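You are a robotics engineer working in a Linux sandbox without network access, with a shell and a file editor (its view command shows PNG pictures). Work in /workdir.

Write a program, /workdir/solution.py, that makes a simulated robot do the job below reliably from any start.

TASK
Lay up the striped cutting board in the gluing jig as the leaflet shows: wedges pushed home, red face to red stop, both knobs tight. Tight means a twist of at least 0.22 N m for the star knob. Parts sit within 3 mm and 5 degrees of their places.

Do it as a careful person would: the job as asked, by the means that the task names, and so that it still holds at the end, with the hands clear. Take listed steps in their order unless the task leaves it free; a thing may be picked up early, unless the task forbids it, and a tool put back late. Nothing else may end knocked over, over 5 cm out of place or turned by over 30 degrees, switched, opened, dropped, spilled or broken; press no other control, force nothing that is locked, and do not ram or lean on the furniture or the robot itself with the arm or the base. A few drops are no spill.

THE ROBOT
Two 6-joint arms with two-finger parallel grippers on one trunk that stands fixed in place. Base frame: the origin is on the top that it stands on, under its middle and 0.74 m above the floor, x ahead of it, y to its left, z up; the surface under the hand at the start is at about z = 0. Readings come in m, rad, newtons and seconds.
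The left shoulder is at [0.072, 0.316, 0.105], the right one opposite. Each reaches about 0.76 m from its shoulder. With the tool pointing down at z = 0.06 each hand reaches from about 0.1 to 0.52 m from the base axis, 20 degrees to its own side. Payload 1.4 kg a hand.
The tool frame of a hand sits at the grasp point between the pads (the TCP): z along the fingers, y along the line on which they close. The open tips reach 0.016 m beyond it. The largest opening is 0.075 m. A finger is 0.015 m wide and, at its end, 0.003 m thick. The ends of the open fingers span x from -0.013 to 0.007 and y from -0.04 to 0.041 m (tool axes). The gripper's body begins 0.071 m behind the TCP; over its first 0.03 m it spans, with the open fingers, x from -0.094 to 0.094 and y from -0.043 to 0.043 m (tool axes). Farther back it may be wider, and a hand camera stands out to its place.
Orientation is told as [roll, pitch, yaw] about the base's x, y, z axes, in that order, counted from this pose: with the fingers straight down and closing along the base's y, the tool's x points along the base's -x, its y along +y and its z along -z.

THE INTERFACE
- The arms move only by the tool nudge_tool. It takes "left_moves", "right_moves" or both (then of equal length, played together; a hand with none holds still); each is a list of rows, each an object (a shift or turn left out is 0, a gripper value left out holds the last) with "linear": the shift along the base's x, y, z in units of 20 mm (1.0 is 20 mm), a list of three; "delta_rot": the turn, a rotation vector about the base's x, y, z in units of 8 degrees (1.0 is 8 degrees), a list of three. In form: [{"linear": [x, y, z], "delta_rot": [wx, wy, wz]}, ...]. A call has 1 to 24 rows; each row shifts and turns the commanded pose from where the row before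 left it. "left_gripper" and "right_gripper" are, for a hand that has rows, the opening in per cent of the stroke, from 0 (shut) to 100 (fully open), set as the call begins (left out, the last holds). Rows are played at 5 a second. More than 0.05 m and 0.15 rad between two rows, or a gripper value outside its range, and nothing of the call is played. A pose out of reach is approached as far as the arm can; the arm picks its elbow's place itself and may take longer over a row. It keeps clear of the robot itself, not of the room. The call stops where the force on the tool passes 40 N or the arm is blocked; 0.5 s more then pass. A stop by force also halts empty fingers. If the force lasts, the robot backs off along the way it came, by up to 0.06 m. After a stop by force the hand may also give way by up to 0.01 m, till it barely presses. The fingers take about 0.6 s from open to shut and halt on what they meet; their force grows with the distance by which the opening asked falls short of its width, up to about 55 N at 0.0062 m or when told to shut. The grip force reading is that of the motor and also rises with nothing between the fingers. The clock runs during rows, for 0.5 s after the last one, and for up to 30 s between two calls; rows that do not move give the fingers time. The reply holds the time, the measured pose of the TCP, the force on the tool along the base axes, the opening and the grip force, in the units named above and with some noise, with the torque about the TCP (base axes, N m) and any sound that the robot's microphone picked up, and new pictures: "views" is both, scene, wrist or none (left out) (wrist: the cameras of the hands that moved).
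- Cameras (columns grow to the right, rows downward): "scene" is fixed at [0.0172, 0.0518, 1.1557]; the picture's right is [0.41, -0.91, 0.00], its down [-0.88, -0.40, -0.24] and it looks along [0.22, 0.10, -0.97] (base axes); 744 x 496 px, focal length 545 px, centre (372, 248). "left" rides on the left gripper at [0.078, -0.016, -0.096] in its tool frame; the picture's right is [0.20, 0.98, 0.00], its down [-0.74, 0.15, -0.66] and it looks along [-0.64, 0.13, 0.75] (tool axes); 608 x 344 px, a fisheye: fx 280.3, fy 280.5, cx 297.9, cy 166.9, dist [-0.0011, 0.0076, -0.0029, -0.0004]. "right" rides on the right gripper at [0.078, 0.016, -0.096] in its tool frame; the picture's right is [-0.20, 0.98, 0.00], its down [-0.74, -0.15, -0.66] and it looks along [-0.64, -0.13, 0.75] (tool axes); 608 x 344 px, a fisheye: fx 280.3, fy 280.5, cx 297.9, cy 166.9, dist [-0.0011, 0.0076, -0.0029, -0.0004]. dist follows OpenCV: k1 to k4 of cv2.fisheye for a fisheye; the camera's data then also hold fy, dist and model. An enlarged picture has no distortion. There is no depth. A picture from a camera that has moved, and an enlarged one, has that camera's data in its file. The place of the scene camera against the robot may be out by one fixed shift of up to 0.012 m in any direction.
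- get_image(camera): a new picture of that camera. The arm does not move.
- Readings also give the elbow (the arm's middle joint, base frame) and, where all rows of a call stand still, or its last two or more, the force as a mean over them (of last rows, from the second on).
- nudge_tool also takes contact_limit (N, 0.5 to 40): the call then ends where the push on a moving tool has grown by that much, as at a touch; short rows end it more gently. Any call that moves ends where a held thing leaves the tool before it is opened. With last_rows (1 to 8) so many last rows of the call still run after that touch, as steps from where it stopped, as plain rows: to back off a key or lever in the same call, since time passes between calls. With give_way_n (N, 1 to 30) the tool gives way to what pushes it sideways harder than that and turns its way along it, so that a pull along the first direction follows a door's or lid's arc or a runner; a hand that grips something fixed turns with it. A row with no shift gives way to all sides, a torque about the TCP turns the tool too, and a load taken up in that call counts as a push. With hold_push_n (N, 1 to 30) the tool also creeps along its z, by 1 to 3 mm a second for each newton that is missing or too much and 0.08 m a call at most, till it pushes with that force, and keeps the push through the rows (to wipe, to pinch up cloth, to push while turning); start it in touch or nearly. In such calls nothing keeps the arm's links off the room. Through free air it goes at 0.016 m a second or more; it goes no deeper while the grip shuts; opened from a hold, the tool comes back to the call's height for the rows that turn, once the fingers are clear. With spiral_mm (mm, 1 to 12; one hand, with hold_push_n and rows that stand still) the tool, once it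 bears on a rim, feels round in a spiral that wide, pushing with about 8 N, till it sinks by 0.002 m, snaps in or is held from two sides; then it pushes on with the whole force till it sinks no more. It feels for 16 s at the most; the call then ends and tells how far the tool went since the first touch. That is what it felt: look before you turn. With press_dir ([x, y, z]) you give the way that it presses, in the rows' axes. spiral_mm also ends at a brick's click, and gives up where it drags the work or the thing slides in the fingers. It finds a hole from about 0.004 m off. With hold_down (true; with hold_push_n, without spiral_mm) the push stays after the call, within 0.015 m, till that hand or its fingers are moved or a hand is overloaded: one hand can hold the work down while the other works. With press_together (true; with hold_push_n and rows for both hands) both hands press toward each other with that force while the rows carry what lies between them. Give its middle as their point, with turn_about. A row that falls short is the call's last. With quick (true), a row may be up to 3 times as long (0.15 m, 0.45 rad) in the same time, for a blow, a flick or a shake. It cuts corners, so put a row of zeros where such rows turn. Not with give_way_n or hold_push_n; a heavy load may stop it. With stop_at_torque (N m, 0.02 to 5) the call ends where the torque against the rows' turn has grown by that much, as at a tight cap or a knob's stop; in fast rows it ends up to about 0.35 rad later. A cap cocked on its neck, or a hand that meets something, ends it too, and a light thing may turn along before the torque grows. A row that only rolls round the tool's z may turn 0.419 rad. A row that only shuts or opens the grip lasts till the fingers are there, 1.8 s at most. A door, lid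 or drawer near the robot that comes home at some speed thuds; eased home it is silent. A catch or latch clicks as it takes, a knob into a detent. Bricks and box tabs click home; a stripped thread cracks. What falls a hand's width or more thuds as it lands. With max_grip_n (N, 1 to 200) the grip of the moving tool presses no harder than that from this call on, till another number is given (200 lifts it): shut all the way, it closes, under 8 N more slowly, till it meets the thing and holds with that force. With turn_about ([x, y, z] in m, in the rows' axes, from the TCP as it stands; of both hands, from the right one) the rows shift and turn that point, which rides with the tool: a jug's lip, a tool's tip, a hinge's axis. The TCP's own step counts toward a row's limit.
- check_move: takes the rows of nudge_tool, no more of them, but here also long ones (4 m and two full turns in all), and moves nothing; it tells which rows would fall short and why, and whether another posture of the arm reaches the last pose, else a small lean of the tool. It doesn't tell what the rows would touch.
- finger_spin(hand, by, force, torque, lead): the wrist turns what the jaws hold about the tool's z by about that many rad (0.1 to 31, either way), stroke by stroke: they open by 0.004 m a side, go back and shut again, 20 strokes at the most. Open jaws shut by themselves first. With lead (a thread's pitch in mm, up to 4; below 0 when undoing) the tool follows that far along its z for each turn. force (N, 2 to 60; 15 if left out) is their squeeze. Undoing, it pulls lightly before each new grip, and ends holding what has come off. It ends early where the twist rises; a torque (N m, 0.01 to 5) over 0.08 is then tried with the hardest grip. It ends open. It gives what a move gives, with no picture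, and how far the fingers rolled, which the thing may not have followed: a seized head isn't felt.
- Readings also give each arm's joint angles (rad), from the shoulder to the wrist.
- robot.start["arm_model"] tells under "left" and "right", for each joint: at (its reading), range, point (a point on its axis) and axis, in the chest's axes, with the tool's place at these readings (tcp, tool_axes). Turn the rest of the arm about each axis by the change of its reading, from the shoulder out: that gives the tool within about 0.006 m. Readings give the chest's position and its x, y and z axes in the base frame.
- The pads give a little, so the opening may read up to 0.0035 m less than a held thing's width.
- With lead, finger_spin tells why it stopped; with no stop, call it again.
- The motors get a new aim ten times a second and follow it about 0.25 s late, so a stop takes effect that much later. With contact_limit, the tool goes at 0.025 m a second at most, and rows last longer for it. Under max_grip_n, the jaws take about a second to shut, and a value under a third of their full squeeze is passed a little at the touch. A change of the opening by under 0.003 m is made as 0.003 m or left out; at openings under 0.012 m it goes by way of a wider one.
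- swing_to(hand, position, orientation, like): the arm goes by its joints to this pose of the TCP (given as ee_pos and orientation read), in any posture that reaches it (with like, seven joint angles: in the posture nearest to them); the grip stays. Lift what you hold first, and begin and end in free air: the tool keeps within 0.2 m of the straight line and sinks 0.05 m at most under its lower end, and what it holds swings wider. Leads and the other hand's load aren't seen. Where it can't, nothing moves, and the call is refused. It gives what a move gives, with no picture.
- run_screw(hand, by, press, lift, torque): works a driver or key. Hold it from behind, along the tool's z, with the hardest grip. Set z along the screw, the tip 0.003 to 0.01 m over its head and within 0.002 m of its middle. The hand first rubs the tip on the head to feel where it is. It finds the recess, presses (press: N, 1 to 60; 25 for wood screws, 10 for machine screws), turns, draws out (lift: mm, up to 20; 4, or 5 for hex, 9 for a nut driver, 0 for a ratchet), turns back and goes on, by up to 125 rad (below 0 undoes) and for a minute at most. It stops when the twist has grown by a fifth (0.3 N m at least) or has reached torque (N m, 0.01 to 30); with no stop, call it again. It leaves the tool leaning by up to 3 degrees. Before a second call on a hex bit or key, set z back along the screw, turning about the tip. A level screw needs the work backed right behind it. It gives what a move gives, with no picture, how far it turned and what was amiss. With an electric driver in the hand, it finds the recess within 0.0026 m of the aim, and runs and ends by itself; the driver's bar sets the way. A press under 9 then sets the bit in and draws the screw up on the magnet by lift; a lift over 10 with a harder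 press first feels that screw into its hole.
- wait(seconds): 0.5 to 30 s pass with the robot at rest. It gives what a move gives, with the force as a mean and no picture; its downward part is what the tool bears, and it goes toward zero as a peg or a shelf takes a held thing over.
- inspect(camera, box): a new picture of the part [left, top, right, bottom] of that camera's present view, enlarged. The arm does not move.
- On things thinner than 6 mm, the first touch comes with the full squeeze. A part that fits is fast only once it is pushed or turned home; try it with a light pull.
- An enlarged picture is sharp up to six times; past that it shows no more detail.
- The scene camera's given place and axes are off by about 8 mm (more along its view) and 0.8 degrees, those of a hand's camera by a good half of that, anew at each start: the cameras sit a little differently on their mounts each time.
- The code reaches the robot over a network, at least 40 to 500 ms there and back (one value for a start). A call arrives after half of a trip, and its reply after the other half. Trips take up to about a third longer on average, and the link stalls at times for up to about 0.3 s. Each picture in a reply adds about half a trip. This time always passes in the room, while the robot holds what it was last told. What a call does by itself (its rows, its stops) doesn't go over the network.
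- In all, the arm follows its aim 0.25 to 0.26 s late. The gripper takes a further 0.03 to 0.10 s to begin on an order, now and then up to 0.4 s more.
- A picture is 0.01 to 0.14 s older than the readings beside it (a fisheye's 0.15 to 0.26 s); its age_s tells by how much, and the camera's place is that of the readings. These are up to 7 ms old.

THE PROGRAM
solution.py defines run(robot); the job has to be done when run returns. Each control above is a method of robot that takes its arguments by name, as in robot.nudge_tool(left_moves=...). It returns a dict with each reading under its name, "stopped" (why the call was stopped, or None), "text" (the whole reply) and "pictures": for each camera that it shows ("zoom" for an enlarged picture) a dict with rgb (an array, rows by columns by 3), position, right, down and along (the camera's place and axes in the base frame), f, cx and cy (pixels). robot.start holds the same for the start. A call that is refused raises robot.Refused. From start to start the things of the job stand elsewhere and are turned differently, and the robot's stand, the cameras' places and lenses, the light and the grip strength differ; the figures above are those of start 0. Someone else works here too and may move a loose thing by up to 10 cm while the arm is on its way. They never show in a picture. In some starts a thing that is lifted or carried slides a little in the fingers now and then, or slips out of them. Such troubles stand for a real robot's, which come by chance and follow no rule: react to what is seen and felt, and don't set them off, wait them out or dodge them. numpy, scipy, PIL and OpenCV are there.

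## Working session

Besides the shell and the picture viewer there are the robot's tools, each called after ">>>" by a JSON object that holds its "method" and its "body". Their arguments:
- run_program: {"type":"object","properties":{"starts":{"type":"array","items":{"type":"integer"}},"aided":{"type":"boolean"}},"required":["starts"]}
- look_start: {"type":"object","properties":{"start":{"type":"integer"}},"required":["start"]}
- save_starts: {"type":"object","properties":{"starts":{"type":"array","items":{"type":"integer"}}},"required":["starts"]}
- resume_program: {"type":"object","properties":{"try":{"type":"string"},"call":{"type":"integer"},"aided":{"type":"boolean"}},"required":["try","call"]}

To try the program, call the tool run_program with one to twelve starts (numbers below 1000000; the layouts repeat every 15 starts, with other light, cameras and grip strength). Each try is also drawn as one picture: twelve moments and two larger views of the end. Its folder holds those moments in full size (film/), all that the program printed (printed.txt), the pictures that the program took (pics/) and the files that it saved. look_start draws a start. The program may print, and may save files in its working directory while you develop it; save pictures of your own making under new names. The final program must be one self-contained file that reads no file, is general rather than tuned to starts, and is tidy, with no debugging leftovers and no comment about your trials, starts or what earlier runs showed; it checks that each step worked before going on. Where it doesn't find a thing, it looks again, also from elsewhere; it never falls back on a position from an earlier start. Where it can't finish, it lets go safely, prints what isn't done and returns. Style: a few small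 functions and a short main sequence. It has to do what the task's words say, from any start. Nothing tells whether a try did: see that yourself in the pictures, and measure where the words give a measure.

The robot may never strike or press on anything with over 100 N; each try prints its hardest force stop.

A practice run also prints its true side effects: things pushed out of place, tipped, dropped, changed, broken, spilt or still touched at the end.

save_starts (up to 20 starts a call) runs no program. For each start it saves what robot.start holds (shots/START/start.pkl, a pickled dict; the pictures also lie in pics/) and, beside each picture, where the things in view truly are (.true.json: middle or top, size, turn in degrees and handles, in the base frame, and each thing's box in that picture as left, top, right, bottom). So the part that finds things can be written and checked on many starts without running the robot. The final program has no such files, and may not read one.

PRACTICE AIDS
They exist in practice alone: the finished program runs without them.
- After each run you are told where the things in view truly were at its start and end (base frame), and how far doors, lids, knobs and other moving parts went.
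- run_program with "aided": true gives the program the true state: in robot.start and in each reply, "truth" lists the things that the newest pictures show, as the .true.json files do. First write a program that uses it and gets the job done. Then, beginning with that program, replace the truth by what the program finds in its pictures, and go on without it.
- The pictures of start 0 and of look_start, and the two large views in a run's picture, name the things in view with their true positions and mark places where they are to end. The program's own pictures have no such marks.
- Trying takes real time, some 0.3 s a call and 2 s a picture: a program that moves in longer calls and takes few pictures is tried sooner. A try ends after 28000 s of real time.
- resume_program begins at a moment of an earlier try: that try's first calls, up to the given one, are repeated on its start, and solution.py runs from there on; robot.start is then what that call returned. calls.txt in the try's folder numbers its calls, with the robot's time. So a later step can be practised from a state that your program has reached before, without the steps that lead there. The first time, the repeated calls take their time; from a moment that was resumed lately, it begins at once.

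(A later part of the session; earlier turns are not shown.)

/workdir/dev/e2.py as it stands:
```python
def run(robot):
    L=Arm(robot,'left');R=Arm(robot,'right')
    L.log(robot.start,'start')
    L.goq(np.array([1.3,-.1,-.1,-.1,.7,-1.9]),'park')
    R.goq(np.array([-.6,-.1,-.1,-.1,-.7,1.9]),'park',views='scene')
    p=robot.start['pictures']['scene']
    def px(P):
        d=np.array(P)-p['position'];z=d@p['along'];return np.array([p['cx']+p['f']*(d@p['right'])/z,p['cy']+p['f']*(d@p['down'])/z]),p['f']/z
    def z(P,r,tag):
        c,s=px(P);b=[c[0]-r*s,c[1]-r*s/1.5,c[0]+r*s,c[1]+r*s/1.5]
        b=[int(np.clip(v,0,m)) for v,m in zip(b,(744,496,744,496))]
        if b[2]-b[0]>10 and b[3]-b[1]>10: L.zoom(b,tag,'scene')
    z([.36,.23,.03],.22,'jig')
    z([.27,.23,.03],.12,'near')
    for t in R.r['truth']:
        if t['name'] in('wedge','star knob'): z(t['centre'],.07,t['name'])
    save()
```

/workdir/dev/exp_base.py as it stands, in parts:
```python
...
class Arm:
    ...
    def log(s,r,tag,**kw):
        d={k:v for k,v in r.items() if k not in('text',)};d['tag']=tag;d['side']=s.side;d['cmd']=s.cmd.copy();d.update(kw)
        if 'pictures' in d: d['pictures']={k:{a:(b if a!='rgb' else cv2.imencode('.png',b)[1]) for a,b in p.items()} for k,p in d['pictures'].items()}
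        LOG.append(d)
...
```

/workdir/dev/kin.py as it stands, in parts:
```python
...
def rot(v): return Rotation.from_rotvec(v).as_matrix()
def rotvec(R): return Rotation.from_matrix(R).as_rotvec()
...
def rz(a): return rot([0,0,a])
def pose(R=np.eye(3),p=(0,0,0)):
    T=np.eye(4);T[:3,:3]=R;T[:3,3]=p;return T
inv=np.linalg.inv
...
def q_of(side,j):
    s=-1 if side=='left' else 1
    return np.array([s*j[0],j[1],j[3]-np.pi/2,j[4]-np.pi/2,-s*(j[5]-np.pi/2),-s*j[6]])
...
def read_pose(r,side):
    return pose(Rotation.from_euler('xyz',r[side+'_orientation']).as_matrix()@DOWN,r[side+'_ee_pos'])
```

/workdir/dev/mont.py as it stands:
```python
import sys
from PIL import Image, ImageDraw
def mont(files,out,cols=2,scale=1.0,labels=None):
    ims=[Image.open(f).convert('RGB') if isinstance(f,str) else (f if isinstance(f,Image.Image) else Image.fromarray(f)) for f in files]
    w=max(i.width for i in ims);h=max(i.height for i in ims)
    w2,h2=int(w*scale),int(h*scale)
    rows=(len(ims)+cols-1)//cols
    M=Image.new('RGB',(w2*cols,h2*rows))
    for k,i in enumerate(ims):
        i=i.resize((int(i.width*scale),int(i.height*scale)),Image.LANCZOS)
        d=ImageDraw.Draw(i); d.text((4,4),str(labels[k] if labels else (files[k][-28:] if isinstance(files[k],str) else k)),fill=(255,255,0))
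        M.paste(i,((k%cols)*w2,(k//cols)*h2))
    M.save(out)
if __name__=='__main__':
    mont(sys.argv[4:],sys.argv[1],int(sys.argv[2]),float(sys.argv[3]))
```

View /workdir/dev/m1.png

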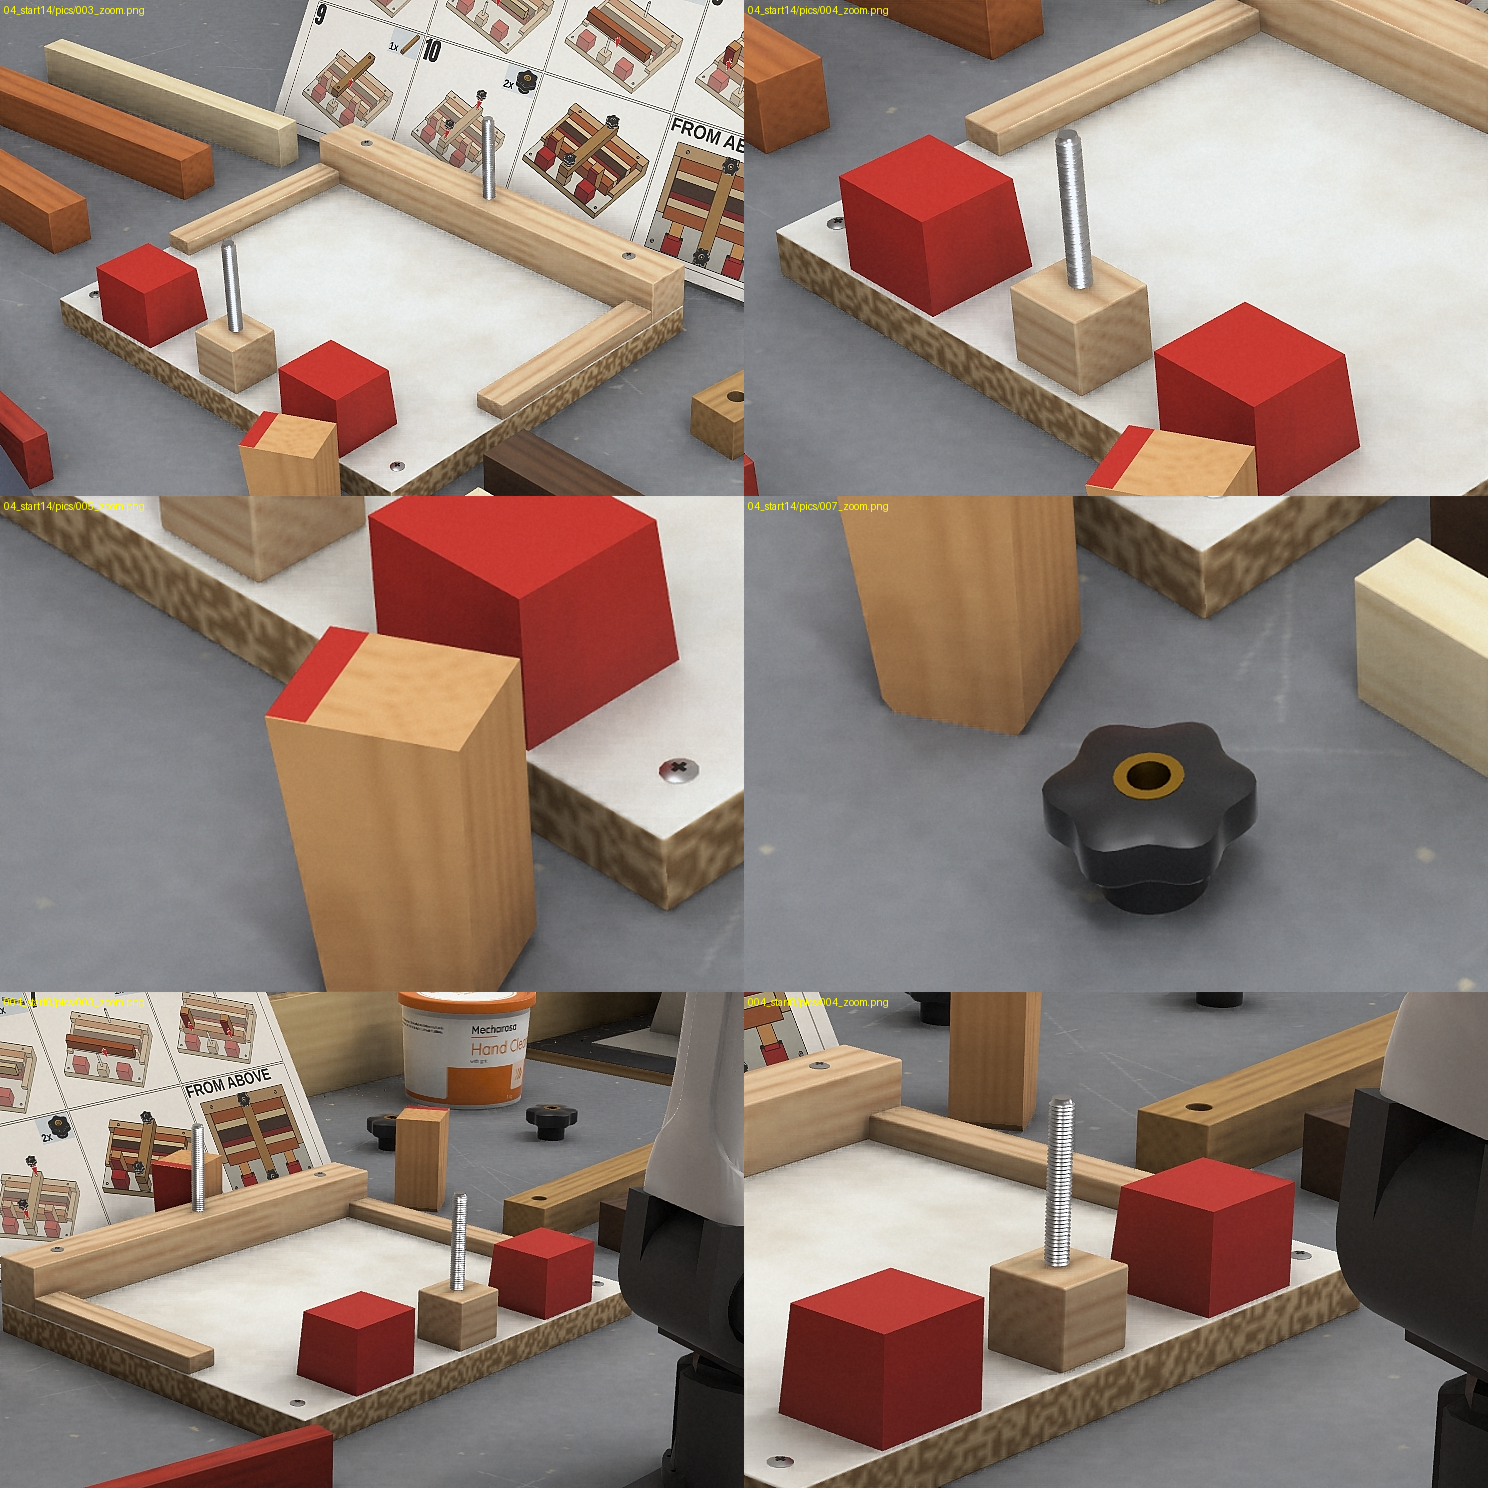

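```bash
cd /workdir; cat > dev/vis0.py <<'E'
from kin import *
from scipy.spatial import ConvexHull
from scipy.optimize import least_squares
def apply(T,P): return P@T[:3,:3].T+T[:3,3]
class Solid:
    def __init__(s,pts):
        pts=np.array(pts,float);h=ConvexHull(pts);s.pts=pts
        s.planes=h.equations[np.unique(np.round(h.equations,6),axis=0,return_index=True)[1]]
        E=[]
        for i,nb in enumerate(h.neighbors):
            for k,j in enumerate(nb):
                if j>i and h.equations[i,:3]@h.equations[j,:3]<.9999:
                    a,b=np.delete(h.simplices[i],k);E.append((a,b,i,j))
        E=np.array(E);s.idx=E[:,:2];s.a,s.b=pts[E[:,0]],pts[E[:,1]];s.n1,s.n2=h.equations[E[:,2],:3],h.equations[E[:,3],:3]
        s.sharp=(s.n1*s.n2).sum(1)<.7
    def hides(s,eye,P,m=.0004):
        num=-(s.planes[:,:3]@eye+s.planes[:,3]+m);den=(P-eye)@s.planes[:,:3].T
        t=num/np.where(abs(den)<1e-12,1e-12,den)
        return np.where(den<0,t,0).max(1).clip(0)<np.where(den>=0,t,1).min(1).clip(None,1)
def boxp(x,y,z): return [(a,b,c) for a in x for b in y for c in z]
def cylp(c,r,z,n=16): return [(c[0]+r*np.cos(a),c[1]+r*np.sin(a),h) for a in np.arange(n)*2*np.pi/n for h in z]
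class View:
    def __init__(s,p):
        s.p=p;rgb=p['rgb']
        if rgb.ndim<3: rgb=cv2.imdecode(rgb,1)
        s.rgb=rgb;s.f=np.array([p['f'],p.get('fy',p['f'])]);s.c=np.array([p['cx'],p['cy']]);s.k=p.get('dist')
        s.T=pose(Rotation.from_matrix(np.c_[p['right'],p['down'],p['along']]).as_matrix(),p['position'])
        s.img=cv2.GaussianBlur(rgb.astype(np.float32),(0,0),.7)
        s.mask=np.ones(rgb.shape[:2],bool)
    def project(s,P):
        if s.k is None: return P[...,:2]/np.maximum(P[...,2:],1e-6)*s.f+s.c
        r=np.linalg.norm(P[...,:2],axis=-1,keepdims=True)+1e-12;t=np.arctan2(r,P[...,2:])
        return P[...,:2]/r*t*np.polyval([*s.k[::-1],1],t*t)*s.f+s.c
    def sample(s,uv): return cv2.remap(s.img,uv[...,0].astype(np.float32),uv[...,1].astype(np.float32),cv2.INTER_LINEAR,borderMode=cv2.BORDER_REPLICATE)
def edge_points(v,solids,T,step=5,others=()):
    eye=inv(T)[:3,3];out=[]
    for k,s in enumerate(solids):
        f1,f2=((eye-s.a)*s.n1).sum(1)>0,((eye-s.a)*s.n2).sum(1)>0
        for e in np.flatnonzero((f1!=f2)|(f1&s.sharp)):
            n=int(np.clip(np.linalg.norm(np.diff(v.project(apply(T,np.array([s.a[e],s.b[e]]))),axis=0))/step,1,60))
            for t in (np.arange(n)+.5)/n: out.append((k,*s.idx[e],t,f1[e]!=f2[e]))
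    out=np.array(out);P,D=pts_of(solids,out)
    keep=np.ones(len(P),bool)
    for s in [*solids,*others]: keep&=~s.hides(eye,P)
    uv=v.project(apply(T,P));h,w=v.mask.shape
    keep&=(uv>3).all(1)&(uv<[w-4,h-4]).all(1)&(apply(T,P)[:,2]>.01)
    keep[keep]=v.mask[uv[keep,1].astype(int),uv[keep,0].astype(int)]
    return out[keep]
def pts_of(solids,I):
    V=[s.pts if isinstance(s,Solid) else np.array(s) for s in solids];off=np.cumsum([0]+[len(x) for x in V]);V=np.concatenate(V)
    o=off[I[:,0].astype(int)];a=V[o+I[:,1].astype(int)];b=V[o+I[:,2].astype(int)]
    return a+(b-a)*I[:,3:4],(b-a)/np.linalg.norm(b-a,axis=1,keepdims=True)
def search(v,P,D,T,rng):
    uv=v.project(apply(T,P));t=v.project(apply(T,P+D*1e-4))-uv;t/=np.linalg.norm(t,axis=1,keepdims=True);n=t@[[0,1],[-1,0]]
    o=np.arange(-rng-1,rng+1.1,.5)
    prof=sum(v.sample(uv[:,None]+o[:,None]*n[:,None]+a*t[:,None]) for a in(-2,-1,0,1,2))/5
    g=np.linalg.norm(prof[:,2:]-prof[:,:-2],axis=2);o=o[1:-1]
    pk=(g[:,1:-1]>=g[:,2:])&(g[:,1:-1]>g[:,:-2])
    j=(pk*g[:,1:-1]*np.exp(-.5*(o[1:-1]/rng*1.5)**2)).argmax(1)+1;i=np.arange(len(g))
    a,b,c=g[i,j-1],g[i,j],g[i,j+1]
    d=o[j]+.5*np.clip(.5*(a-c)/np.minimum(a-2*b+c,-1e-6),-.5,.5)
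    return uv+d[:,None]*n,n,b*pk.any(1)
def draw(v,items,scale=1):
    im=cv2.resize(v.rgb,None,fx=scale,fy=scale,interpolation=cv2.INTER_CUBIC).copy()
    for solids,T in items:
        I=edge_points(v,solids,T,3)
        if len(I)==0: continue
        for u in (v.project(apply(T,pts_of(solids,I)[0]))+.5)*scale-.5: cv2.circle(im,(int(round(u[0])),int(round(u[1]))),0,(0,255,0),1)
    return im
def load_pic(path):
    p=json.load(open(path+'.json'));p['rgb']=cv2.imread(path+'.png')[...,::-1].copy();return p
E
cat > dev/jigfit.py <<'E'
from vis0 import *
from mont import mont
np.set_printoptions(precision=2,suppress=True,linewidth=170)
names='x0 W tp fw hf wi wo rl hr ys sw xb xf0 xf1 hs xp ph hp xs1 zt Wf rs'.split()
g0=dict(x0=-220,W=140,tp=15,fw=30,hf=43,wi=121,wo=136,rl=120,hr=25,ys=70,sw=20,xb=-210,xf0=-166,xf1=-172,hs=50,xp=-190,ph=15,hp=43,xs1=15,zt=95,Wf=140,rs=4)
clicks={'runs/004_start14/pics/003_zoom':'''x0,W,tp 60 301;x0,W,0 62 320;0,Wf,hf 320 137;fw,Wf,hf 351 122;0,-Wf,hf 653 285;fw,-Wf,hf 685 268;fw,-W,tp 683 305;fw,-W,0 682 329;-rl,wo,hr 170 235;-rl,wi,hr 188 243;-rl,wi,tp 189 256;0,wi,hr 339 173;0,wi,tp 339 187;-rl,-wi,hr 477 394;-rl,-wo,hr 503 405;-rl,-wo,tp 503 419;-rl,-wi,tp 478 408;xb,ys+sw,hs 97 267;xf1,ys+sw,hs 148 243;xf1,ys-sw,hs 197 265;xb,ys-sw,hs 145 293;xb,ys-sw,tp 151 348;xf0,ys-sw,tp 208 320;xb,-ys+sw,hs 279 369;xf1,-ys+sw,hs 331 340;xf1,-ys-sw,hs 389 370;xb,-ys-sw,hs 337 400;xf0,-ys-sw,tp 397 423;xp-ph,ph,hp 195 333;xp+ph,-ph,hp 274 331;xp-ph,-ph,hp 234 353;xp-ph,-ph,tp 237 394;xp,0,zt 228 243;xs1,0,zt 488 119''',
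'runs/004_start8/pics/003_zoom':'''fw,Wf,hf 2 264;0,Wf,hf 33 277;0,-Wf,hf 368 180;fw,-Wf,hf 342 171;-rl,wo,hr 192 367;-rl,wi,hr 213 360;-rl,wo,tp 193 382;-rl,wi,tp 214 375;xf1,ys+sw,hs 305 314;xb,ys+sw,hs 358 329;xb,ys-sw,hs 415 315;xf1,ys-sw,hs 361 299;xf0,ys+sw,tp 297 384;xb,ys+sw,tp 358 403;xb,ys-sw,tp 414 387;xf1,-ys+sw,hs 496 248;xb,-ys+sw,hs 548 261;xb,-ys-sw,hs 594 249;xf1,-ys-sw,hs 542 235;xb,-ys+sw,tp 546 327;x0,W,tp 305 429;xp,0,zt 460 203;xs1,0,zt 197 133''',
'runs/002_start0/pics/006_zoom':'''fw,Wf,hf 282 33;0,Wf,hf 265 68;fw,-Wf,hf 619 172;0,-Wf,hf 603 210;x0,W,tp 150 315;x0,-W,tp 492 463;-rl,wo,hr 195 217;-rl,wi,hr 218 224;-rl,-wi,hr 512 354;-rl,-wo,hr 534 362;xs1,0,zt 442 91;xp,0,zt 323 339'''}
def jigpts(g):
    globals().update({k:v/1000 for k,v in g.items()})
    S=[boxp((x0,fw),(-W,W),(0,tp)),boxp((0,fw),(-Wf,Wf),(tp,hf)),boxp((xp-ph,xp+ph),(-ph,ph),(tp,hp)),cylp((xp,0),rs,(hp,zt)),cylp((xs1,0),rs,(hf,zt))]
    for s in(1,-1):
        S.append(boxp((-rl,0),(s*wi,s*wo),(tp,hr)))
        y=(s*ys-sw,s*ys+sw);S.append(boxp((xb,xf0),y,(tp,))+boxp((xb,xf1),y,(hs,)))
    return S
def d6(x): return pose(rot(x[:3]),x[3:])
# correct scene cameras from the true strips
def campose(s):
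    v=View(load_pic(f'shots/{s}/pics/000_scene'));th=json.load(open(f'shots/{s}/pics/000_scene.true.json'))['things']
    S=[Solid(apply(pose(rz(np.radians(t['yaw'])),t['centre']),np.array(boxp(*[(-a/2,a/2) for a in t['size']])))) for t in th if 'strip' in t['name'] or 'caul' in t['name']]
    T=inv(v.T)
    for r in(14,12,10,8,6,4,3,2,2):
        I=edge_points(v,S,T,3);P,D=pts_of(S,I);uv,n,w=search(v,P,D,T,r);k=w>8
        x=least_squares(lambda x:((v.project(apply(d6(x)@T,P[k]))-uv[k])*n[k]).sum(1),np.zeros(6),loss='cauchy',f_scale=r/4).x;T=d6(x)@T
    print(s,'cam err',(inv(T)[:3,3]-v.T[:3,3])*1000,np.degrees(rotvec(inv(T)[:3,:3]@v.T[:3,:3].T)));return T,draw(v,[(S,T)])
if __name__=='__main__':
    V=[View(load_pic(k)) for k in clicks];C,ims=zip(*[campose(s) for s in(14,8,0)])
    J0=[pose(np.eye(3),(.44,.22,0))]*3
    def unpack(x): return dict(zip(names,x[:len(names)])),[J0[i]@pose(rz(x[len(names)+3*i]),(*x[len(names)+3*i+1:len(names)+3*i+3],0)) for i in range(3)]
    def res(x):
        g,J=unpack(x);r=[]
        for v,c,j,t in zip(V,C,J,clicks.values()):
            for e in t.split(';'):
                a,u,w=e.split();r+=list(v.project(apply(c@j,np.array(eval(a,dict(g)))/1000))-[float(u),float(w)])
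        return np.r_[r,g['rs']-4]
    o=least_squares(res,np.r_[[g0[n] for n in names],np.zeros(9)]);g,J=unpack(o.x)
    print({k:round(float(v),1) for k,v in g.items()},o.fun.std());print(o.x[len(names):].reshape(3,3)*[57.3,1000,1000])
    # edge refinement with free poses
    V+=[View(load_pic('runs/004_start14/pics/004_zoom')),View(load_pic('runs/004_start8/pics/004_zoom'))]
    T=[c@j for c,j in zip(C,J)];T+=T[:2];Wfix=g['W']
    for r in(4,3,3,2,2):
        S=[Solid(p) for p in jigpts(g)];obs=[]
        for v,t in zip(V,T):
            I=edge_points(v,S,t,4);uv,n,w=search(v,*pts_of(S,I),t,r);k=w>6;obs.append((I[k],uv[k],n[k]))
        def res(x):
            S=jigpts(dict(zip(names,x)));r=[[(x[1]-Wfix)*100]]
            for i,(v,t,(I,uv,n)) in enumerate(zip(V,T,obs)):
                r.append(((v.project(apply(d6(x[len(names)+6*i:][:6])@t,pts_of(S,I)[0]))-uv)*n).sum(1))
            return np.concatenate(r)
        o=least_squares(res,np.r_[[g[n] for n in names],np.zeros(6*len(V))],loss='cauchy',f_scale=.7,x_scale='jac')
        g=dict(zip(names,o.x));T=[d6(o.x[len(names)+6*i:][:6])@t for i,t in enumerate(T)]
    print({k:round(float(v),1) for k,v in g.items()},np.median(abs(o.fun)))
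    mont([draw(v,[(S,t)]) for v,t in zip(V[:3],T)]+[ims[2]],'m1.png',2)
E
PYTHONPATH=dev python3 dev/jigfit.py; mv m1.png dev/
```

```text
Traceback (most recent call last):
  File "/workdir/dev/jigfit.py", line 1, in <module>
    from vis0 import *
  File "/workdir/dev/vis0.py", line 1, in <module>
    from kin import *
  File "/workdir/dev/kin.py", line 1, in <module>
    import numpy as np, cv2, pickle, json
ModuleNotFoundError: No module named 'cv2'
mv: cannot stat 'm1.png': No such file or directory
```

```bash
cd /workdir; cat > dev/scale.py <<'E'
from jigfit import *
G={'x0': -217.0, 'W': 144.6, 'tp': 18.0, 'fw': 31.5, 'hf': 46.1, 'wi': 124.7, 'wo': 144.2, 'rl': 131.0, 'hr': 27.7, 'ys': 80.3, 'sw': 22.6, 'xb': -214.5, 'xf0': -171.2, 'xf1': -176.1, 'hs': 55.3, 'xp': -196.7, 'ph': 15.7, 'hp': 46.4, 'xs1': 14.9, 'zt': 100.9, 'Wf': 144.0, 'rs': 3.6}
def campose(s):
    v=View(load_pic(f'shots/{s}/pics/000_scene'));th=json.load(open(f'shots/{s}/pics/000_scene.true.json'))['things']
    S=[Solid(apply(pose(rz(np.radians(t['yaw'])),t['centre']),np.array(boxp(*[(-a/2,a/2) for a in t['size']])))) for t in th if 'strip' in t['name'] or 'caul' in t['name']]
    T0=inv(v.T);I=edge_points(v,S,T0,3);I=I[I[:,4]>0];P,D=pts_of(S,I)
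    uv=v.project(apply(T0,P));t=v.project(apply(T0,P+D*1e-4))-uv;t/=np.linalg.norm(t,axis=1,keepdims=True);n=t@[[0,1],[-1,0]]
    best=max((np.minimum(np.linalg.norm(v.sample((uv+[a,b]+n)[None])-v.sample((uv+[a,b]-n)[None]),axis=2),40).mean(),a,b) for a in range(-25,26) for b in range(-25,26))
    T=pose(rot([-best[2]/v.f[0],best[1]/v.f[0],0]))@T0
    for r in(4,3,3,2,2,2):
        I=edge_points(v,S,T,3);P,D=pts_of(S,I);uv,n,w=search(v,P,D,T,r);k=w>8
        x=least_squares(lambda x:np.r_[((v.project(apply(d6(x)@T,P[k]))-uv[k])*n[k]).sum(1),(d6(x)@T@v.T)[:3,3]/.01],np.zeros(6),loss='cauchy',f_scale=r/4).x;T=d6(x)@T
    print(s,'cam err',(inv(T)[:3,3]-v.T[:3,3])*1000,np.degrees(rotvec(inv(T)[:3,:3]@v.T[:3,:3].T)));return T
for s,f,j in((0,'runs/002_start0/pics/006_zoom',0),(14,'runs/004_start14/pics/003_zoom',0),(8,'runs/004_start8/pics/003_zoom',0)):
    C=campose(s);v=View(load_pic(f))
    def res(x):
        r=[]
        for e in clicks[f].split(';'):
            a,u,w=e.split();r+=list(v.project(apply(C@pose(rz(x[0]),(x[1],x[2],0)),np.array(eval(a,dict(G)))/1000*x[3]))-[float(u),float(w)])
        return r
    o=least_squares(res,[0,.44,.22,1]);x=o.x
    S=[Solid(p) for p in jigpts(G)]
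    for r in(3,2,2):
        T=C@pose(rz(x[0])*x[3],(x[1],x[2],0));I=edge_points(v,S,T,4);P,D=pts_of(S,I);uv,n,w=search(v,P,D,T,r);k=w>6
        o=least_squares(lambda x:((v.project(apply(C@pose(rz(x[0])*x[3],(x[1],x[2],0)),P[k]))-uv[k])*n[k]).sum(1),x,loss='cauchy',f_scale=.7);x=o.x
    print(x*[57.3,1000,1000,100],np.median(abs(o.fun)))
E
python3 dev/scale.py
```

```text
0 cam err [-1.77  3.65 11.57] [ 0.06  0.51 -0.09]
[ -0.07 435.67 228.95  96.63] 0.6790717645428271
14 cam err [6.67 8.78 9.15] [0.19 0.12 0.19]
[  0.11 436.62 230.55  96.72] 0.34638002840832083
8 cam err [-7.21 10.37 10.52] [ 0.11 -0.02 -0.49]
[ -0.18 435.98 278.95  96.78] 0.3232568362009162
```

>>> {"method": "run_program", "body": {"starts": [14,4,8]}}

```text
start 14: the program ran to its end; ended at 148 s after 48 calls; force stops 0; side effects: none; picture: runs/005_start14/film.png
truly, at the start (base frame, m): cherry strip middle [0.377, 0.558, 0.015], turned -85.0 degrees; maple strip middle [0.237, -0.07, 0.015], turned -91.0 degrees; walnut strip middle [0.281, -0.053, 0.015], turned -91.0 degrees; padauk strip middle [0.141, 0.367, 0.015], turned 83.0 degrees; maple strip middle [0.444, 0.544, 0.015], turned -85.0 degrees; cherry strip middle [0.291, 0.562, 0.015], turned -92.0 degrees; wedge middle [0.184, 0.114, 0.033], turned -154.0 degrees; wedge middle [0.539, -0.09, 0.033], turned -137.0 degrees; oak caul middle [0.501, -0.008, 0.013], turned -98.0 degrees; star knob middle [0.167, 0.042, 0.012], turned -45.0 degrees; star knob middle [0.374, -0.146, 0.012], turned -131.0 degrees; lid middle [0.637, -0.26, 0.088], turned -90.0 degrees; hand cleaner tub middle [0.637, -0.26, 0.045], turned -90.0 degrees
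truly, at the end (base frame, m): cherry strip middle [0.377, 0.558, 0.015], turned -85.0 degrees; maple strip middle [0.237, -0.07, 0.015], turned -91.0 degrees; walnut strip middle [0.281, -0.053, 0.015], turned -91.0 degrees; padauk strip middle [0.141, 0.367, 0.015], turned 83.0 degrees; maple strip middle [0.444, 0.544, 0.015], turned -85.0 degrees; cherry strip middle [0.291, 0.562, 0.015], turned -92.0 degrees; wedge middle [0.184, 0.114, 0.033], turned -154.0 degrees; wedge middle [0.539, -0.09, 0.033], turned -137.0 degrees; oak caul middle [0.501, -0.008, 0.013], turned -98.0 degrees; star knob middle [0.167, 0.042, 0.012], turned -45.0 degrees; star knob middle [0.374, -0.146, 0.012], turned -131.0 degrees; lid middle [0.637, -0.26, 0.088], turned -90.0 degrees
.5 err mm [-7.5 -2.4 -3. ] deg [0.46 1.07 0.2 ] F [-2.7, -1.4, -2.2] M [0.03, 0.06, 0.04]
r13 t 70.3 err mm [ 4.4 -1.5 -0.1] deg [-0.26 -0.08 -0.27] F [2.9, 0.4, 2.6] M [-0.04, -0.06, -0.09]
r14 t 75.0 err mm [-3.2  3.2  1.4] deg [ 0.42 -0.64  1.03] F [-4.8, 1.9, -3.5] M [0.05, -0.07, 0.04]
r15 t 78.3 err mm [ 0.4 -2.2 -0.8] deg [-0.15  0.44 -0.96] F [1.6, -0.6, 2.4] M [-0.01, 0.08, -0.06]
r16 t 81.9 err mm [-2.4  1.2 -0.8] deg [-0.34  0.26 -0.51] F [-2.5, 4.0, -2.2] M [-0.04, 0.01, -0.06]
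r17 t 84.8 err mm [ 0.8 -0.6  1.2] deg [0.74 0.48 0.63] F [2.1, -0.8, 2.3] M [0.04, 0.05, 0.05]
r18 t 87.4 err mm [-1.7 -1.8 -0.9] deg [-0.46  0.25 -0.28] F [-1.7, 2.0, -3.2] M [-0.04, -0.06, -0.07]
r19 t 90.7 err mm [-5.7  2.6 -2.6] deg [-0.23  1.2   0.86] F [-2.4, 2.5, -2.1] M [-0.04, 0.04, 0.07]
r20 t 93.9 err mm [-0.5  0.2  0.8] deg [ 0.89  0.08 -0.45] F [1.6, -1.3, 3.1] M [0.11, 0.01, -0.05]
r21 t 97.9 err mm [-2.7 -2.  -0. ] deg [-0.68 -0.35  0.87] F [-5.0, 3.3, -1.9] M [-0.1, -0.03, 0.05]
fing t 101.5 err mm [ 1.5 -1.1 -3.1] deg [ 0.7   1.08 -0.81] F [4.2, -0.8, 0.3] M [0.03, 0.05, -0.06]
open100 t 104.5 err mm [ 1.4 -1.  -3.1] deg [ 0.7   1.08 -0.81] F [4.6, -1.6, 1.2] M [0.08, 0.02, -0.04]
0.0749 0.0
open70 t 108.1 err mm [ 1.  -1.3 -3.2] deg [ 0.69  0.97 -0.41] F [4.5, -1.1, 1.0] M [0.03, 0.05, -0.09]
0.053 0.0
open40 t 111.1 err mm [ 0.9 -1.  -3.3] deg [ 0.69  1.09 -0.29] F [3.0, -1.1, 0.5] M [0.04, 0.03, -0.06]
0.0299 0.1
open20 t 114.1 err mm [ 0.7 -1.5 -3.2] deg [ 0.69  1.09 -0.41] F [2.9, -0.7, 0.5] M [0.03, 0.03, -0.04]
0.0151 0.1
open0 t 117.1 err mm [ 0.7 -0.9 -3.3] deg [ 0.69  1.09 -0.29] F [3.2, -0.5, -0.4] M [0.04, 0.03, -0.01]
0.0 45.2
fing t 120.0 err mm [-0.5 -0.6 -5.9] deg [ 0.58  0.92 -0.29] F [-0.5, -0.3, -1.7] M [0.01, 0.0, -0.02]
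fing t 123.6 err mm [ 0.1 -1.1 -2. ] deg [ 0.49  0.81 -0.77] F [5.2, -0.4, 1.6] M [0.06, 0.02, -0.05]
fing t 128.4 err mm [-2.1  1.9  1.2] deg [ 0.12 -0.28  0.71] F [-4.2, 1.1, -1.8] M [0.02, -0.06, 0.05]
fing t 131.6 err mm [-1.2  1.8  1.5] deg [ 0.16 -0.4   0.71] F [-3.1, 2.1, -1.4] M [0.03, 0.01, 0.02]
park t 136.6 err mm [ 3.2  2.6 -5.1] deg [-0.66 -0.71 -0.13] F [-1.1, -0.8, -3.5] M [0.04, -0.13, 0.0]
survey0.1 t 141.6 err mm [ 2.  -0.1 -4. ] deg [ 0.91  0.34 -0.46] F [3.1, 0.0, 3.1] M [0.12, 0.03, -0.03]
survey0.6 t 144.3 err mm [ 1.   3.3 -3.4] deg [0.72 0.41 0.49] F [1.6, -1.2, -2.1] M [0.12, -0.03, 0.05]
survey1.1 t 147.2 err mm [-0.5  3.3 -2. ] deg [0.34 0.85 0.66] F [-0.6, -3.3, -2.7] M [0.04, 0.07, 0.08]

start 4: the program ran to its end; ended at 133 s after 48 calls; force stops 0; side effects: none; picture: runs/005_start4/film.png
truly, at the start (base frame, m): cherry strip middle [0.367, 0.565, 0.015], turned -92.0 degrees; maple strip middle [0.192, 0.163, 0.015], turned -79.0 degrees; walnut strip middle [0.296, -0.09, 0.015], turned -82.0 degrees; padauk strip middle [0.16, 0.568, 0.015], turned -94.0 degrees; maple strip middle [0.529, 0.513, 0.015], turned 48.0 degrees; cherry strip middle [0.303, 0.519, 0.015], turned -90.0 degrees; wedge middle [0.347, -0.252, 0.033], turned 149.0 degrees; wedge middle [0.53, -0.106, 0.033], turned 88.0 degrees; oak caul middle [0.372, -0.067, 0.013], turned 2.0 degrees; star knob middle [0.126, -0.005, 0.012], turned -83.0 degrees; star knob middle [0.184, -0.159, 0.012], turned -136.0 degrees; lid middle [0.637, -0.26, 0.088], turned -90.0 degrees; hand cleaner tub middle [0.637, -0.26, 0.045], turned -90.0 degrees
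truly, at the end (base frame, m): cherry strip middle [0.367, 0.565, 0.015], turned -92.0 degrees; maple strip middle [0.192, 0.163, 0.015], turned -79.0 degrees; walnut strip middle [0.296, -0.09, 0.015], turned -82.0 degrees; padauk strip middle [0.16, 0.568, 0.015], turned -94.0 degrees; maple strip middle [0.529, 0.513, 0.015], turned 48.0 degrees; cherry strip middle [0.303, 0.519, 0.015], turned -90.0 degrees; wedge middle [0.347, -0.252, 0.033], turned 149.0 degrees; wedge middle [0.53, -0.106, 0.033], turned 88.0 degrees; oak caul middle [0.372, -0.067, 0.013], turned 2.0 degrees; star knob middle [0.126, -0.005, 0.012], turned -83.0 degrees; star knob middle [0.184, -0.159, 0.012], turned -136.0 degrees; lid middle [0.637, -0.26, 0.088], turned -90.0 degrees; hand cleaner tub middle [0.637, -0.26, 0.045], turned -90.0 degrees
mm [-7.7 -1.8 -2.9] deg [0.66 1.42 0.37] F [-4.3, -2.4, -1.4] M [0.06, 0.09, 0.05]
r13 t 64.5 err mm [ 5.9 -1.4  0.5] deg [-0.89 -0.47 -0.37] F [3.4, 0.4, 2.5] M [-0.06, -0.03, -0.06]
r14 t 68.8 err mm [-1.5  3.5  1.1] deg [ 0.69 -0.33  1.03] F [-5.4, 1.0, -3.5] M [0.03, -0.02, 0.04]
r15 t 71.9 err mm [ 0.1 -4.   0.8] deg [-0.35  0.5  -1.11] F [2.9, -2.4, 2.5] M [0.0, 0.08, -0.07]
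r16 t 75.2 err mm [-2.8  0.8 -1.3] deg [-0.48  0.53 -0.35] F [-2.0, 2.4, -2.0] M [-0.07, 0.01, -0.02]
r17 t 77.8 err mm [-0.6 -0.5  2.3] deg [0.57 0.32 0.15] F [1.9, -0.6, 2.2] M [0.09, 0.02, 0.09]
r18 t 80.0 err mm [-2.6 -1.  -2.6] deg [-0.71  0.58 -0.35] F [-2.7, 2.8, -2.8] M [-0.04, 0.02, -0.06]
r19 t 82.9 err mm [-6.6  2.1 -2.6] deg [-0.25  1.15  0.86] F [-2.4, 3.7, -3.3] M [-0.03, 0.09, 0.03]
r20 t 85.8 err mm [-0.5  0.1  1.5] deg [ 0.87  0.13 -0.74] F [1.2, -1.0, 1.9] M [0.07, 0.05, -0.05]
r21 t 89.5 err mm [-3.5 -1.4  0.3] deg [-1.04 -0.06  0.86] F [-4.9, 2.5, -2.8] M [-0.05, -0.01, 0.04]
fing t 92.6 err mm [ 0.3 -1.3 -2.3] deg [ 0.81  0.68 -0.81] F [4.4, -1.1, 1.8] M [0.02, 0.04, -0.08]
open100 t 95.2 err mm [ 0.3 -1.2 -2.3] deg [ 0.81  0.68 -0.81] F [4.1, -1.9, -0.1] M [0.06, -0.02, -0.01]
0.0749 0.1
open70 t 98.3 err mm [ 0.1 -1.2 -2.3] deg [ 0.81  0.68 -0.58] F [3.8, -1.8, 1.1] M [0.03, 0.02, -0.05]
0.0528 0.0
open40 t 101.0 err mm [ 0.  -1.1 -2.3] deg [ 0.81  0.8  -0.58] F [3.1, -0.5, 1.0] M [0.02, 0.05, -0.04]
0.0301 0.1
open20 t 103.6 err mm [-0.1 -1.  -2.3] deg [ 0.81  0.8  -0.58] F [3.6, -0.9, 0.5] M [0.02, 0.04, -0.04]
0.015 0.0
open0 t 106.3 err mm [-0.2 -1.  -2.3] deg [ 0.81  0.8  -0.58] F [2.4, -0.9, -0.5] M [0.07, -0.02, -0.04]
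0.0 44.0
fing t 108.6 err mm [-2.3 -0.  -6.9] deg [ 0.69  0.8  -0.52] F [-0.6, -0.8, -1.8] M [0.05, -0.06, -0.04]
fing t 111.8 err mm [ 0.2 -0.8 -2.6] deg [ 0.65  0.48 -0.82] F [3.5, -0.7, 1.4] M [0.04, -0.01, -0.08]
fing t 116.1 err mm [-1.8  2.1  0.5] deg [ 0.37 -0.36  0.88] F [-3.3, 1.8, -2.2] M [-0.01, -0.08, 0.06]
fing t 118.7 err mm [-1.5  2.   0.6] deg [ 0.29 -0.44  0.83] F [-3.2, 1.3, -2.2] M [0.04, -0.07, 0.03]
park t 123.2 err mm [ 2.6 -0.1 -8.6] deg [-1.1  -0.62  0.22] F [-0.5, 0.3, -2.5] M [0.04, -0.13, -0.02]
survey0.1 t 128.0 err mm [-0.1  0.  -2.3] deg [ 1.08  0.17 -0.62] F [2.9, -0.2, 4.1] M [0.07, -0.02, -0.02]
survey0.6 t 130.5 err mm [-0.2  0.9 -2.5] deg [ 0.92  0.78 -0.31] F [2.4, 3.0, 3.0] M [0.08, 0.06, -0.03]
survey1.1 t 133.0 err mm [-0.4  1.5 -3. ] deg [ 0.41  1.19 -0.29] F [0.4, 1.5, 2.5] M [0.02, 0.1, -0.03]

start 8: the program ran to its end; ended at 123 s after 48 calls; force stops 0; side effects: none; picture: runs/005_start8/film.png
truly, at the start (base frame, m): cherry strip middle [0.378, 0.58, 0.015], turned -63.0 degrees; maple strip middle [0.113, 0.032, 0.015], turned -71.0 degrees; walnut strip middle [0.282, -0.069, 0.015], turned -100.0 degrees; padauk strip middle [0.218, 0.558, 0.015], turned -101.0 degrees; maple strip middle [0.502, 0.677, 0.015], turned -88.0 degrees; cherry strip middle [0.079, 0.539, 0.015], turned -119.0 degrees; wedge middle [0.459, 0.056, 0.033], turned 29.0 degrees; wedge middle [0.488, 0.252, 0.033], turned -163.0 degrees; oak caul middle [0.367, -0.046, 0.013], turned 4.0 degrees; star knob middle [0.571, -0.042, 0.012], turned 89.0 degrees; star knob middle [0.503, -0.154, 0.012], turned -81.0 degrees; leaflet middle [0.621, 0.28, 0.133], turned -90.0 degrees; lid middle [0.637, -0.21, 0.088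], turned -90.0 degrees; hand cleaner tub middle [0.637, -0.21, 0.045], turned -90.0 degrees; leaflet middle [0.586, -0.67, 0.133], turned -90.0 degrees; narrow rail middle [0.172, -0.641, 0.01], turned -89.0 degrees
truly, at the end (base frame, m): cherry strip middle [0.378, 0.58, 0.015], turned -63.0 degrees; maple strip middle [0.113, 0.032, 0.015], turned -71.0 degrees; walnut strip middle [0.282, -0.069, 0.015], turned -100.0 degrees; padauk strip middle [0.218, 0.558, 0.015], turned -101.0 degrees; maple strip middle [0.502, 0.677, 0.015], turned -88.0 degrees; cherry strip middle [0.079, 0.539, 0.015], turned -119.0 degrees; wedge middle [0.459, 0.056, 0.033], turned 29.0 degrees; wedge middle [0.488, 0.252, 0.033], turned -163.0 degrees; oak caul middle [0.367, -0.046, 0.013], turned 4.0 degrees; star knob middle [0.571, -0.042, 0.012], turned 89.0 degrees; star knob middle [0.503, -0.154, 0.012], turned -81.0 degrees; lid middle [0.637, -0.21, 0.088], turned -90.0 degrees; hand cleaner tub middle [0.637, -0.21, 0.045], turned -90.0 degrees

r12 t 56.1 err mm [-6.9 -0.9 -1.1] deg [0.52 0.89 0.43] F [-2.7, -1.8, -2.1] M [0.08, 0.05, 0.04]
r13 t 60.4 err mm [ 4.3 -0.6  0.5] deg [-0.66 -0.47 -0.5 ] F [3.3, 0.9, 2.1] M [-0.04, -0.05, -0.04]
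r14 t 64.4 err mm [-2.6  3.9 -0.1] deg [ 0.79 -0.4   1.15] F [-4.9, 2.2, -2.4] M [0.05, -0.04, 0.05]
r15 t 67.3 err mm [ 0.1 -6.1  0.9] deg [-0.36  0.42 -1.1 ] F [2.5, -1.4, 2.5] M [-0.06, 0.08, -0.07]
r16 t 70.3 err mm [-3.4  0.1 -2. ] deg [-0.45  0.25 -0.53] F [-1.1, 3.4, -2.4] M [-0.06, 0.02, -0.03]
r17 t 72.6 err mm [-0.4 -1.9  2.4] deg [0.46 0.4  0.25] F [1.7, -1.4, 3.0] M [0.08, 0.05, 0.08]
r18 t 74.7 err mm [-3.3 -1.4 -1.4] deg [-0.7   0.32 -0.37] F [-2.5, 2.3, -3.2] M [-0.04, 0.01, -0.04]
r19 t 77.3 err mm [-4.6  1.3 -2.5] deg [-0.29  0.98  0.69] F [-1.6, 2.1, -2.3] M [0.0, 0.08, 0.06]
r20 t 80.0 err mm [0.1 1.2 2.8] deg [ 0.94 -0.02 -0.74] F [1.9, -1.1, 2.0] M [0.07, 0.06, -0.01]
r21 t 83.4 err mm [-1.5 -0.  -0.1] deg [-0.96 -0.3   0.9 ] F [-4.6, 3.0, -1.8] M [-0.09, -0.03, 0.04]
fing t 86.3 err mm [-0.2  0.3 -3.2] deg [ 0.98  1.02 -0.93] F [4.3, -1.0, 0.7] M [0.06, 0.02, -0.06]
open100 t 88.6 err mm [-0.3  0.4 -3.2] deg [ 0.98  1.02 -0.81] F [2.7, -1.2, 0.2] M [0.06, 0.02, -0.04]
0.0749 0.1
open70 t 91.2 err mm [ 0.3 -0.1 -3.6] deg [ 0.81  0.8  -0.81] F [5.3, -1.1, 0.6] M [0.07, 0.04, -0.05]
0.0531 0.0
open40 t 93.7 err mm [ 0.   0.1 -3.6] deg [ 0.81  0.85 -0.81] F [3.4, -0.8, 0.3] M [0.04, -0.02, -0.01]
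0.03 0.2
open20 t 96.1 err mm [-0.1  0.  -3.6] deg [ 0.81  0.86 -0.64] F [1.9, -0.3, -0.3] M [0.02, 0.0, -0.1]
0.0149 0.1
open0 t 98.6 err mm [-0.2 -0.1 -3.5] deg [ 0.81  0.86 -0.64] F [1.9, -0.6, -0.4] M [0.06, -0.02, -0.01]
0.0 40.2
fing t 100.4 err mm [-1.8  0.1 -8.4] deg [ 0.92  1.2  -0.7 ] F [0.0, 0.0, -2.5] M [0.04, -0.07, -0.03]
fing t 103.2 err mm [ 0.  -0.7 -2.1] deg [ 0.57  0.56 -1.  ] F [5.0, -1.1, 1.7] M [0.07, 0.04, -0.07]
fing t 107.1 err mm [-1.9  1.6  0.8] deg [ 0.29 -0.44  0.88] F [-4.4, 2.3, -2.2] M [0.04, -0.05, 0.05]
fing t 109.3 err mm [-1.6  1.6  1. ] deg [ 0.25 -0.4   0.71] F [-4.1, 2.1, -1.9] M [0.04, -0.04, 0.04]
park t 113.5 err mm [ 6.2  1.8 -6.6] deg [-0.47 -1.2  -0.04] F [-0.6, 0.0, -4.1] M [0.06, -0.17, -0.03]
survey0.1 t 118.0 err mm [-0.9 -0.9 -5. ] deg [ 1.02  0.37 -0.52] F [2.6, 0.8, 3.3] M [0.08, 0.02, -0.02]
survey0.6 t 120.3 err mm [-0.2 -1.5 -6.5] deg [ 0.57  0.97 -0.54] F [1.9, 0.0, -0.2] M [0.06, 0.03, 0.0]
survey1.1 t 122.6 err mm [-0.3  0.9 -5.2] deg [0.21 1.13 0.01] F [0.5, -0.9, -0.9] M [0.08, 0.05, -0.03]
```

```bash
cd /workdir; ls runs/005_start14/pics/*.png | tail -18 | xargs -n1 basename | tr '\n' ' '
```

```text
040_left.png 041_left.png 043_left.png 043_scene.png 044_left.png 045_zoom.png 046_left.png 048_left.png 049_left.png 051_left.png 052_zoom.png 054_zoom.png 057_zoom.png 060_zoom.png 062_zoom.png 065_right.png 066_right.png 068_right.png 
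```

```bash
cd /workdir; cat > dev/campose.py <<'E'
from jigfit import *
import sys
G0={'x0': -217.0, 'W': 144.6, 'tp': 18.0, 'fw': 31.5, 'hf': 46.1, 'wi': 124.7, 'wo': 144.2, 'rl': 131.0, 'hr': 27.7, 'ys': 80.3, 'sw': 22.6, 'xb': -214.5, 'xf0': -171.2, 'xf1': -176.1, 'hs': 55.3, 'xp': -196.7, 'ph': 15.7, 'hp': 46.4, 'xs1': 14.9, 'zt': 100.9, 'Wf': 144.0, 'rs': 3.6}
G={k:v*.9672 for k,v in G0.items()}
JP={14:(.436,.2298),4:(.436,.2298),8:(.436,.2795),0:(.436,.2298)}
def world(s):
    th=json.load(open(f'shots/{s}/pics/000_scene.true.json'))['things']
    S=[Solid(apply(pose(rz(np.radians(t['yaw'])),t['centre']),np.array(boxp(*[(-a/2,a/2) for a in t['size']])))) for t in th if 'strip' in t['name'] or 'caul' in t['name']]
    return S+[Solid(np.array(p)+[*JP[s],0]) for p in jigpts(G)]
def coarse(v,S,T0,R=.11):
    I=edge_points(v,S,T0,6);P,D=pts_of(S,I);Pc=apply(T0,P);Dc=D@T0[:3,:3].T
    uv=v.project(Pc);t=v.project(Pc+Dc*1e-4)-uv;t/=np.linalg.norm(t,axis=1,keepdims=True);n=t@[[0,1],[-1,0]]
    c=np.zeros(3)
    for st,m,w in((.014,7,2.5),(.005,3,1.2)):
        g=np.arange(-m,m+1)*st;W=c+np.stack(np.meshgrid(g,g,g[::2]*.7),-1).reshape(-1,3)
        U=v.project(np.einsum('kij,nj->kni',Rotation.from_rotvec(W).as_matrix(),Pc))
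        sc=np.minimum(np.linalg.norm(v.sample(U+n*w)-v.sample(U-n*w),axis=2),60).mean(1);c=W[sc.argmax()]
    return pose(rot(c))@T0
def fine(v,S,T,rs=(6,5,4,3,2,2)):
    for r in rs:
        I=edge_points(v,S,T,4);P,D=pts_of(S,I);uv,n,w=search(v,P,D,T,r);k=w>6
        o=least_squares(lambda x:((v.project(apply(d6(x)@T,P[k]))-uv[k])*n[k]).sum(1),np.zeros(6),loss='cauchy',f_scale=r/4);T=d6(o.x)@T
    return T,np.median(abs(o.fun)),k.sum()
if __name__=='__main__':
  out={}
  for s in(14,4,8):
    LOG=pickle.load(open(f'runs/005_start{s}/log.pkl','rb'));S=world(s);ims=[]
    VV={sd:[(d,View(d['pictures'][sd])) for d in LOG if sd in d.get('pictures',{}) and d['side']==sd and d['tag'][0] in'sr' and d['tag']!='start'] for sd in('left','right')}
    for sd,V in VV.items():
        if sd=='right': continue
        mx=np.percentile([v.rgb.max(2) for d,v in V],85,axis=0);mask=cv2.erode((mx>105).astype(np.uint8),np.ones((9,9)))>0
        for d,v in V:
            v.mask=mask;T,e,n=fine(v,S,coarse(v,S,inv(v.T)));C=inv(T)
            out.setdefault(s,[]).append((q_of(sd,d[sd+'_joint angles']),read_pose(d,sd),v.T,C,e,d['cmd']))
            if s==14: print(d['tag'],'e %.2f'%e,n,(C[:3,3]-v.T[:3,3])*1000,np.degrees(rotvec(C[:3,:3]@v.T[:3,:3].T)),'camframe',np.degrees(rotvec(v.T[:3,:3].T@C[:3,:3])))
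            ims.append(draw(v,[(S,T)]))
    if s==14: mont(ims[2:8],'dev/m1.png',2)
  pickle.dump(out,open('dev/campose.pkl','wb'))
E
time python3 dev/campose.py
```

```text
survey0.1 e 0.31 699 [  9.69  -0.66 -19.16] [-0.85  2.79  0.58] camframe [-0.67 -2.79 -0.77]
survey-0.4 e 0.38 615 [21.43 12.6  -6.66] [-1.03  4.51  0.07] camframe [-2.95 -3.49 -0.72]
survey-0.9 e 0.32 848 [ 12.33  -2.36 -18.66] [3.   1.85 0.42] camframe [ 0.18 -3.52 -0.43]
r0 e 0.35 679 [ 7.07 -7.35 -9.35] [2.09 3.04 0.39] camframe [ 1.93 -2.22 -2.26]
r1 e 0.52 554 [ 4.58 -1.43 -4.86] [4.59 0.52 1.25] camframe [3.29 2.66 2.24]
r2 e 0.47 715 [ 8.52 -3.82 -1.55] [2.79 3.65 1.01] camframe [ 3.32 -2.05 -2.62]
r3 e 0.56 605 [6.7  4.26 0.43] [-0.81  3.5  -1.3 ] camframe [ 3.76 -0.67 -0.04]
r4 e 0.62 889 [ 8.63  6.08 -0.42] [-0.96  1.76  0.39] camframe [ 1.86 -0.2  -0.81]
r5 e 0.47 683 [ 7.01 13.11 -8.16] [0.8  3.47 1.35] camframe [-1.47  2.71  2.24]
r6 e 0.48 910 [10.19 -6.21  4.65] [6.07 0.62 1.6 ] camframe [2.02 5.37 2.63]
r7 e 0.38 716 [ 4.62  5.82 -4.56] [ 0.54  4.08 -0.08] camframe [1.79 2.55 2.68]
r8 e 0.54 697 [ 2.36 12.85  0.73] [-0.19  1.39 -0.52] camframe [1.34 0.12 0.66]
r9 e 0.82 758 [ 8.96  1.15 -6.15] [-3.9   1.51 -0.23] camframe [ 0.35 -2.35 -3.44]
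r10 e 0.85 473 [-3.31  8.88  1.45] [-1.   -0.15  1.3 ] camframe [ 0.61  1.08 -1.08]
r11 e 0.70 528 [-4.35  9.36 -4.5 ] [0.1  0.   0.83] camframe [-0.31  0.57 -0.53]
r12 e 0.55 499 [10.76 -9.41 -1.09] [ 0.12  2.9  -0.42] camframe [ 0.1  -1.78 -2.34]
r13 e 0.56 853 [ 8.23  9.07 -1.38] [-0.88  2.54 -0.09] camframe [ 2.67 -0.32 -0.21]
r14 e 0.35 576 [ 6.   -7.01 -8.17] [1.28 3.37 0.94] camframe [ 1.59 -1.38 -3.07]
r15 e 0.28 813 [12.45 -2.74 -3.57] [0.91 3.74 0.55] camframe [ 3.53 -0.82 -1.41]
r16 e 0.62 715 [-0.64  2.74  2.71] [ 0.55 -1.01  0.09] camframe [-1.13  0.23  0.13]
r17 e 0.68 667 [ 1.62 11.02 -4.88] [-1.99  1.36 -0.24] camframe [ 2.29 -0.3  -0.73]
r18 e 0.69 640 [ 4.52 10.67  5.27] [0.11 2.7  0.05] camframe [1.96 1.14 1.49]
r19 e 0.47 727 [12.01  4.38  5.42] [2.04 1.98 0.49] camframe [2.03 1.18 1.68]
r20 e 0.38 662 [6.5  5.28 3.25] [-0.6   3.07 -0.02] camframe [2.82 1.24 0.56]
r21 e 0.36 610 [14.55 -0.74 -4.86] [1.97 2.4  0.95] camframe [3.24 0.25 0.01]
real	0m34.588s
user	0m33.950s
sys	0m1.471s
```

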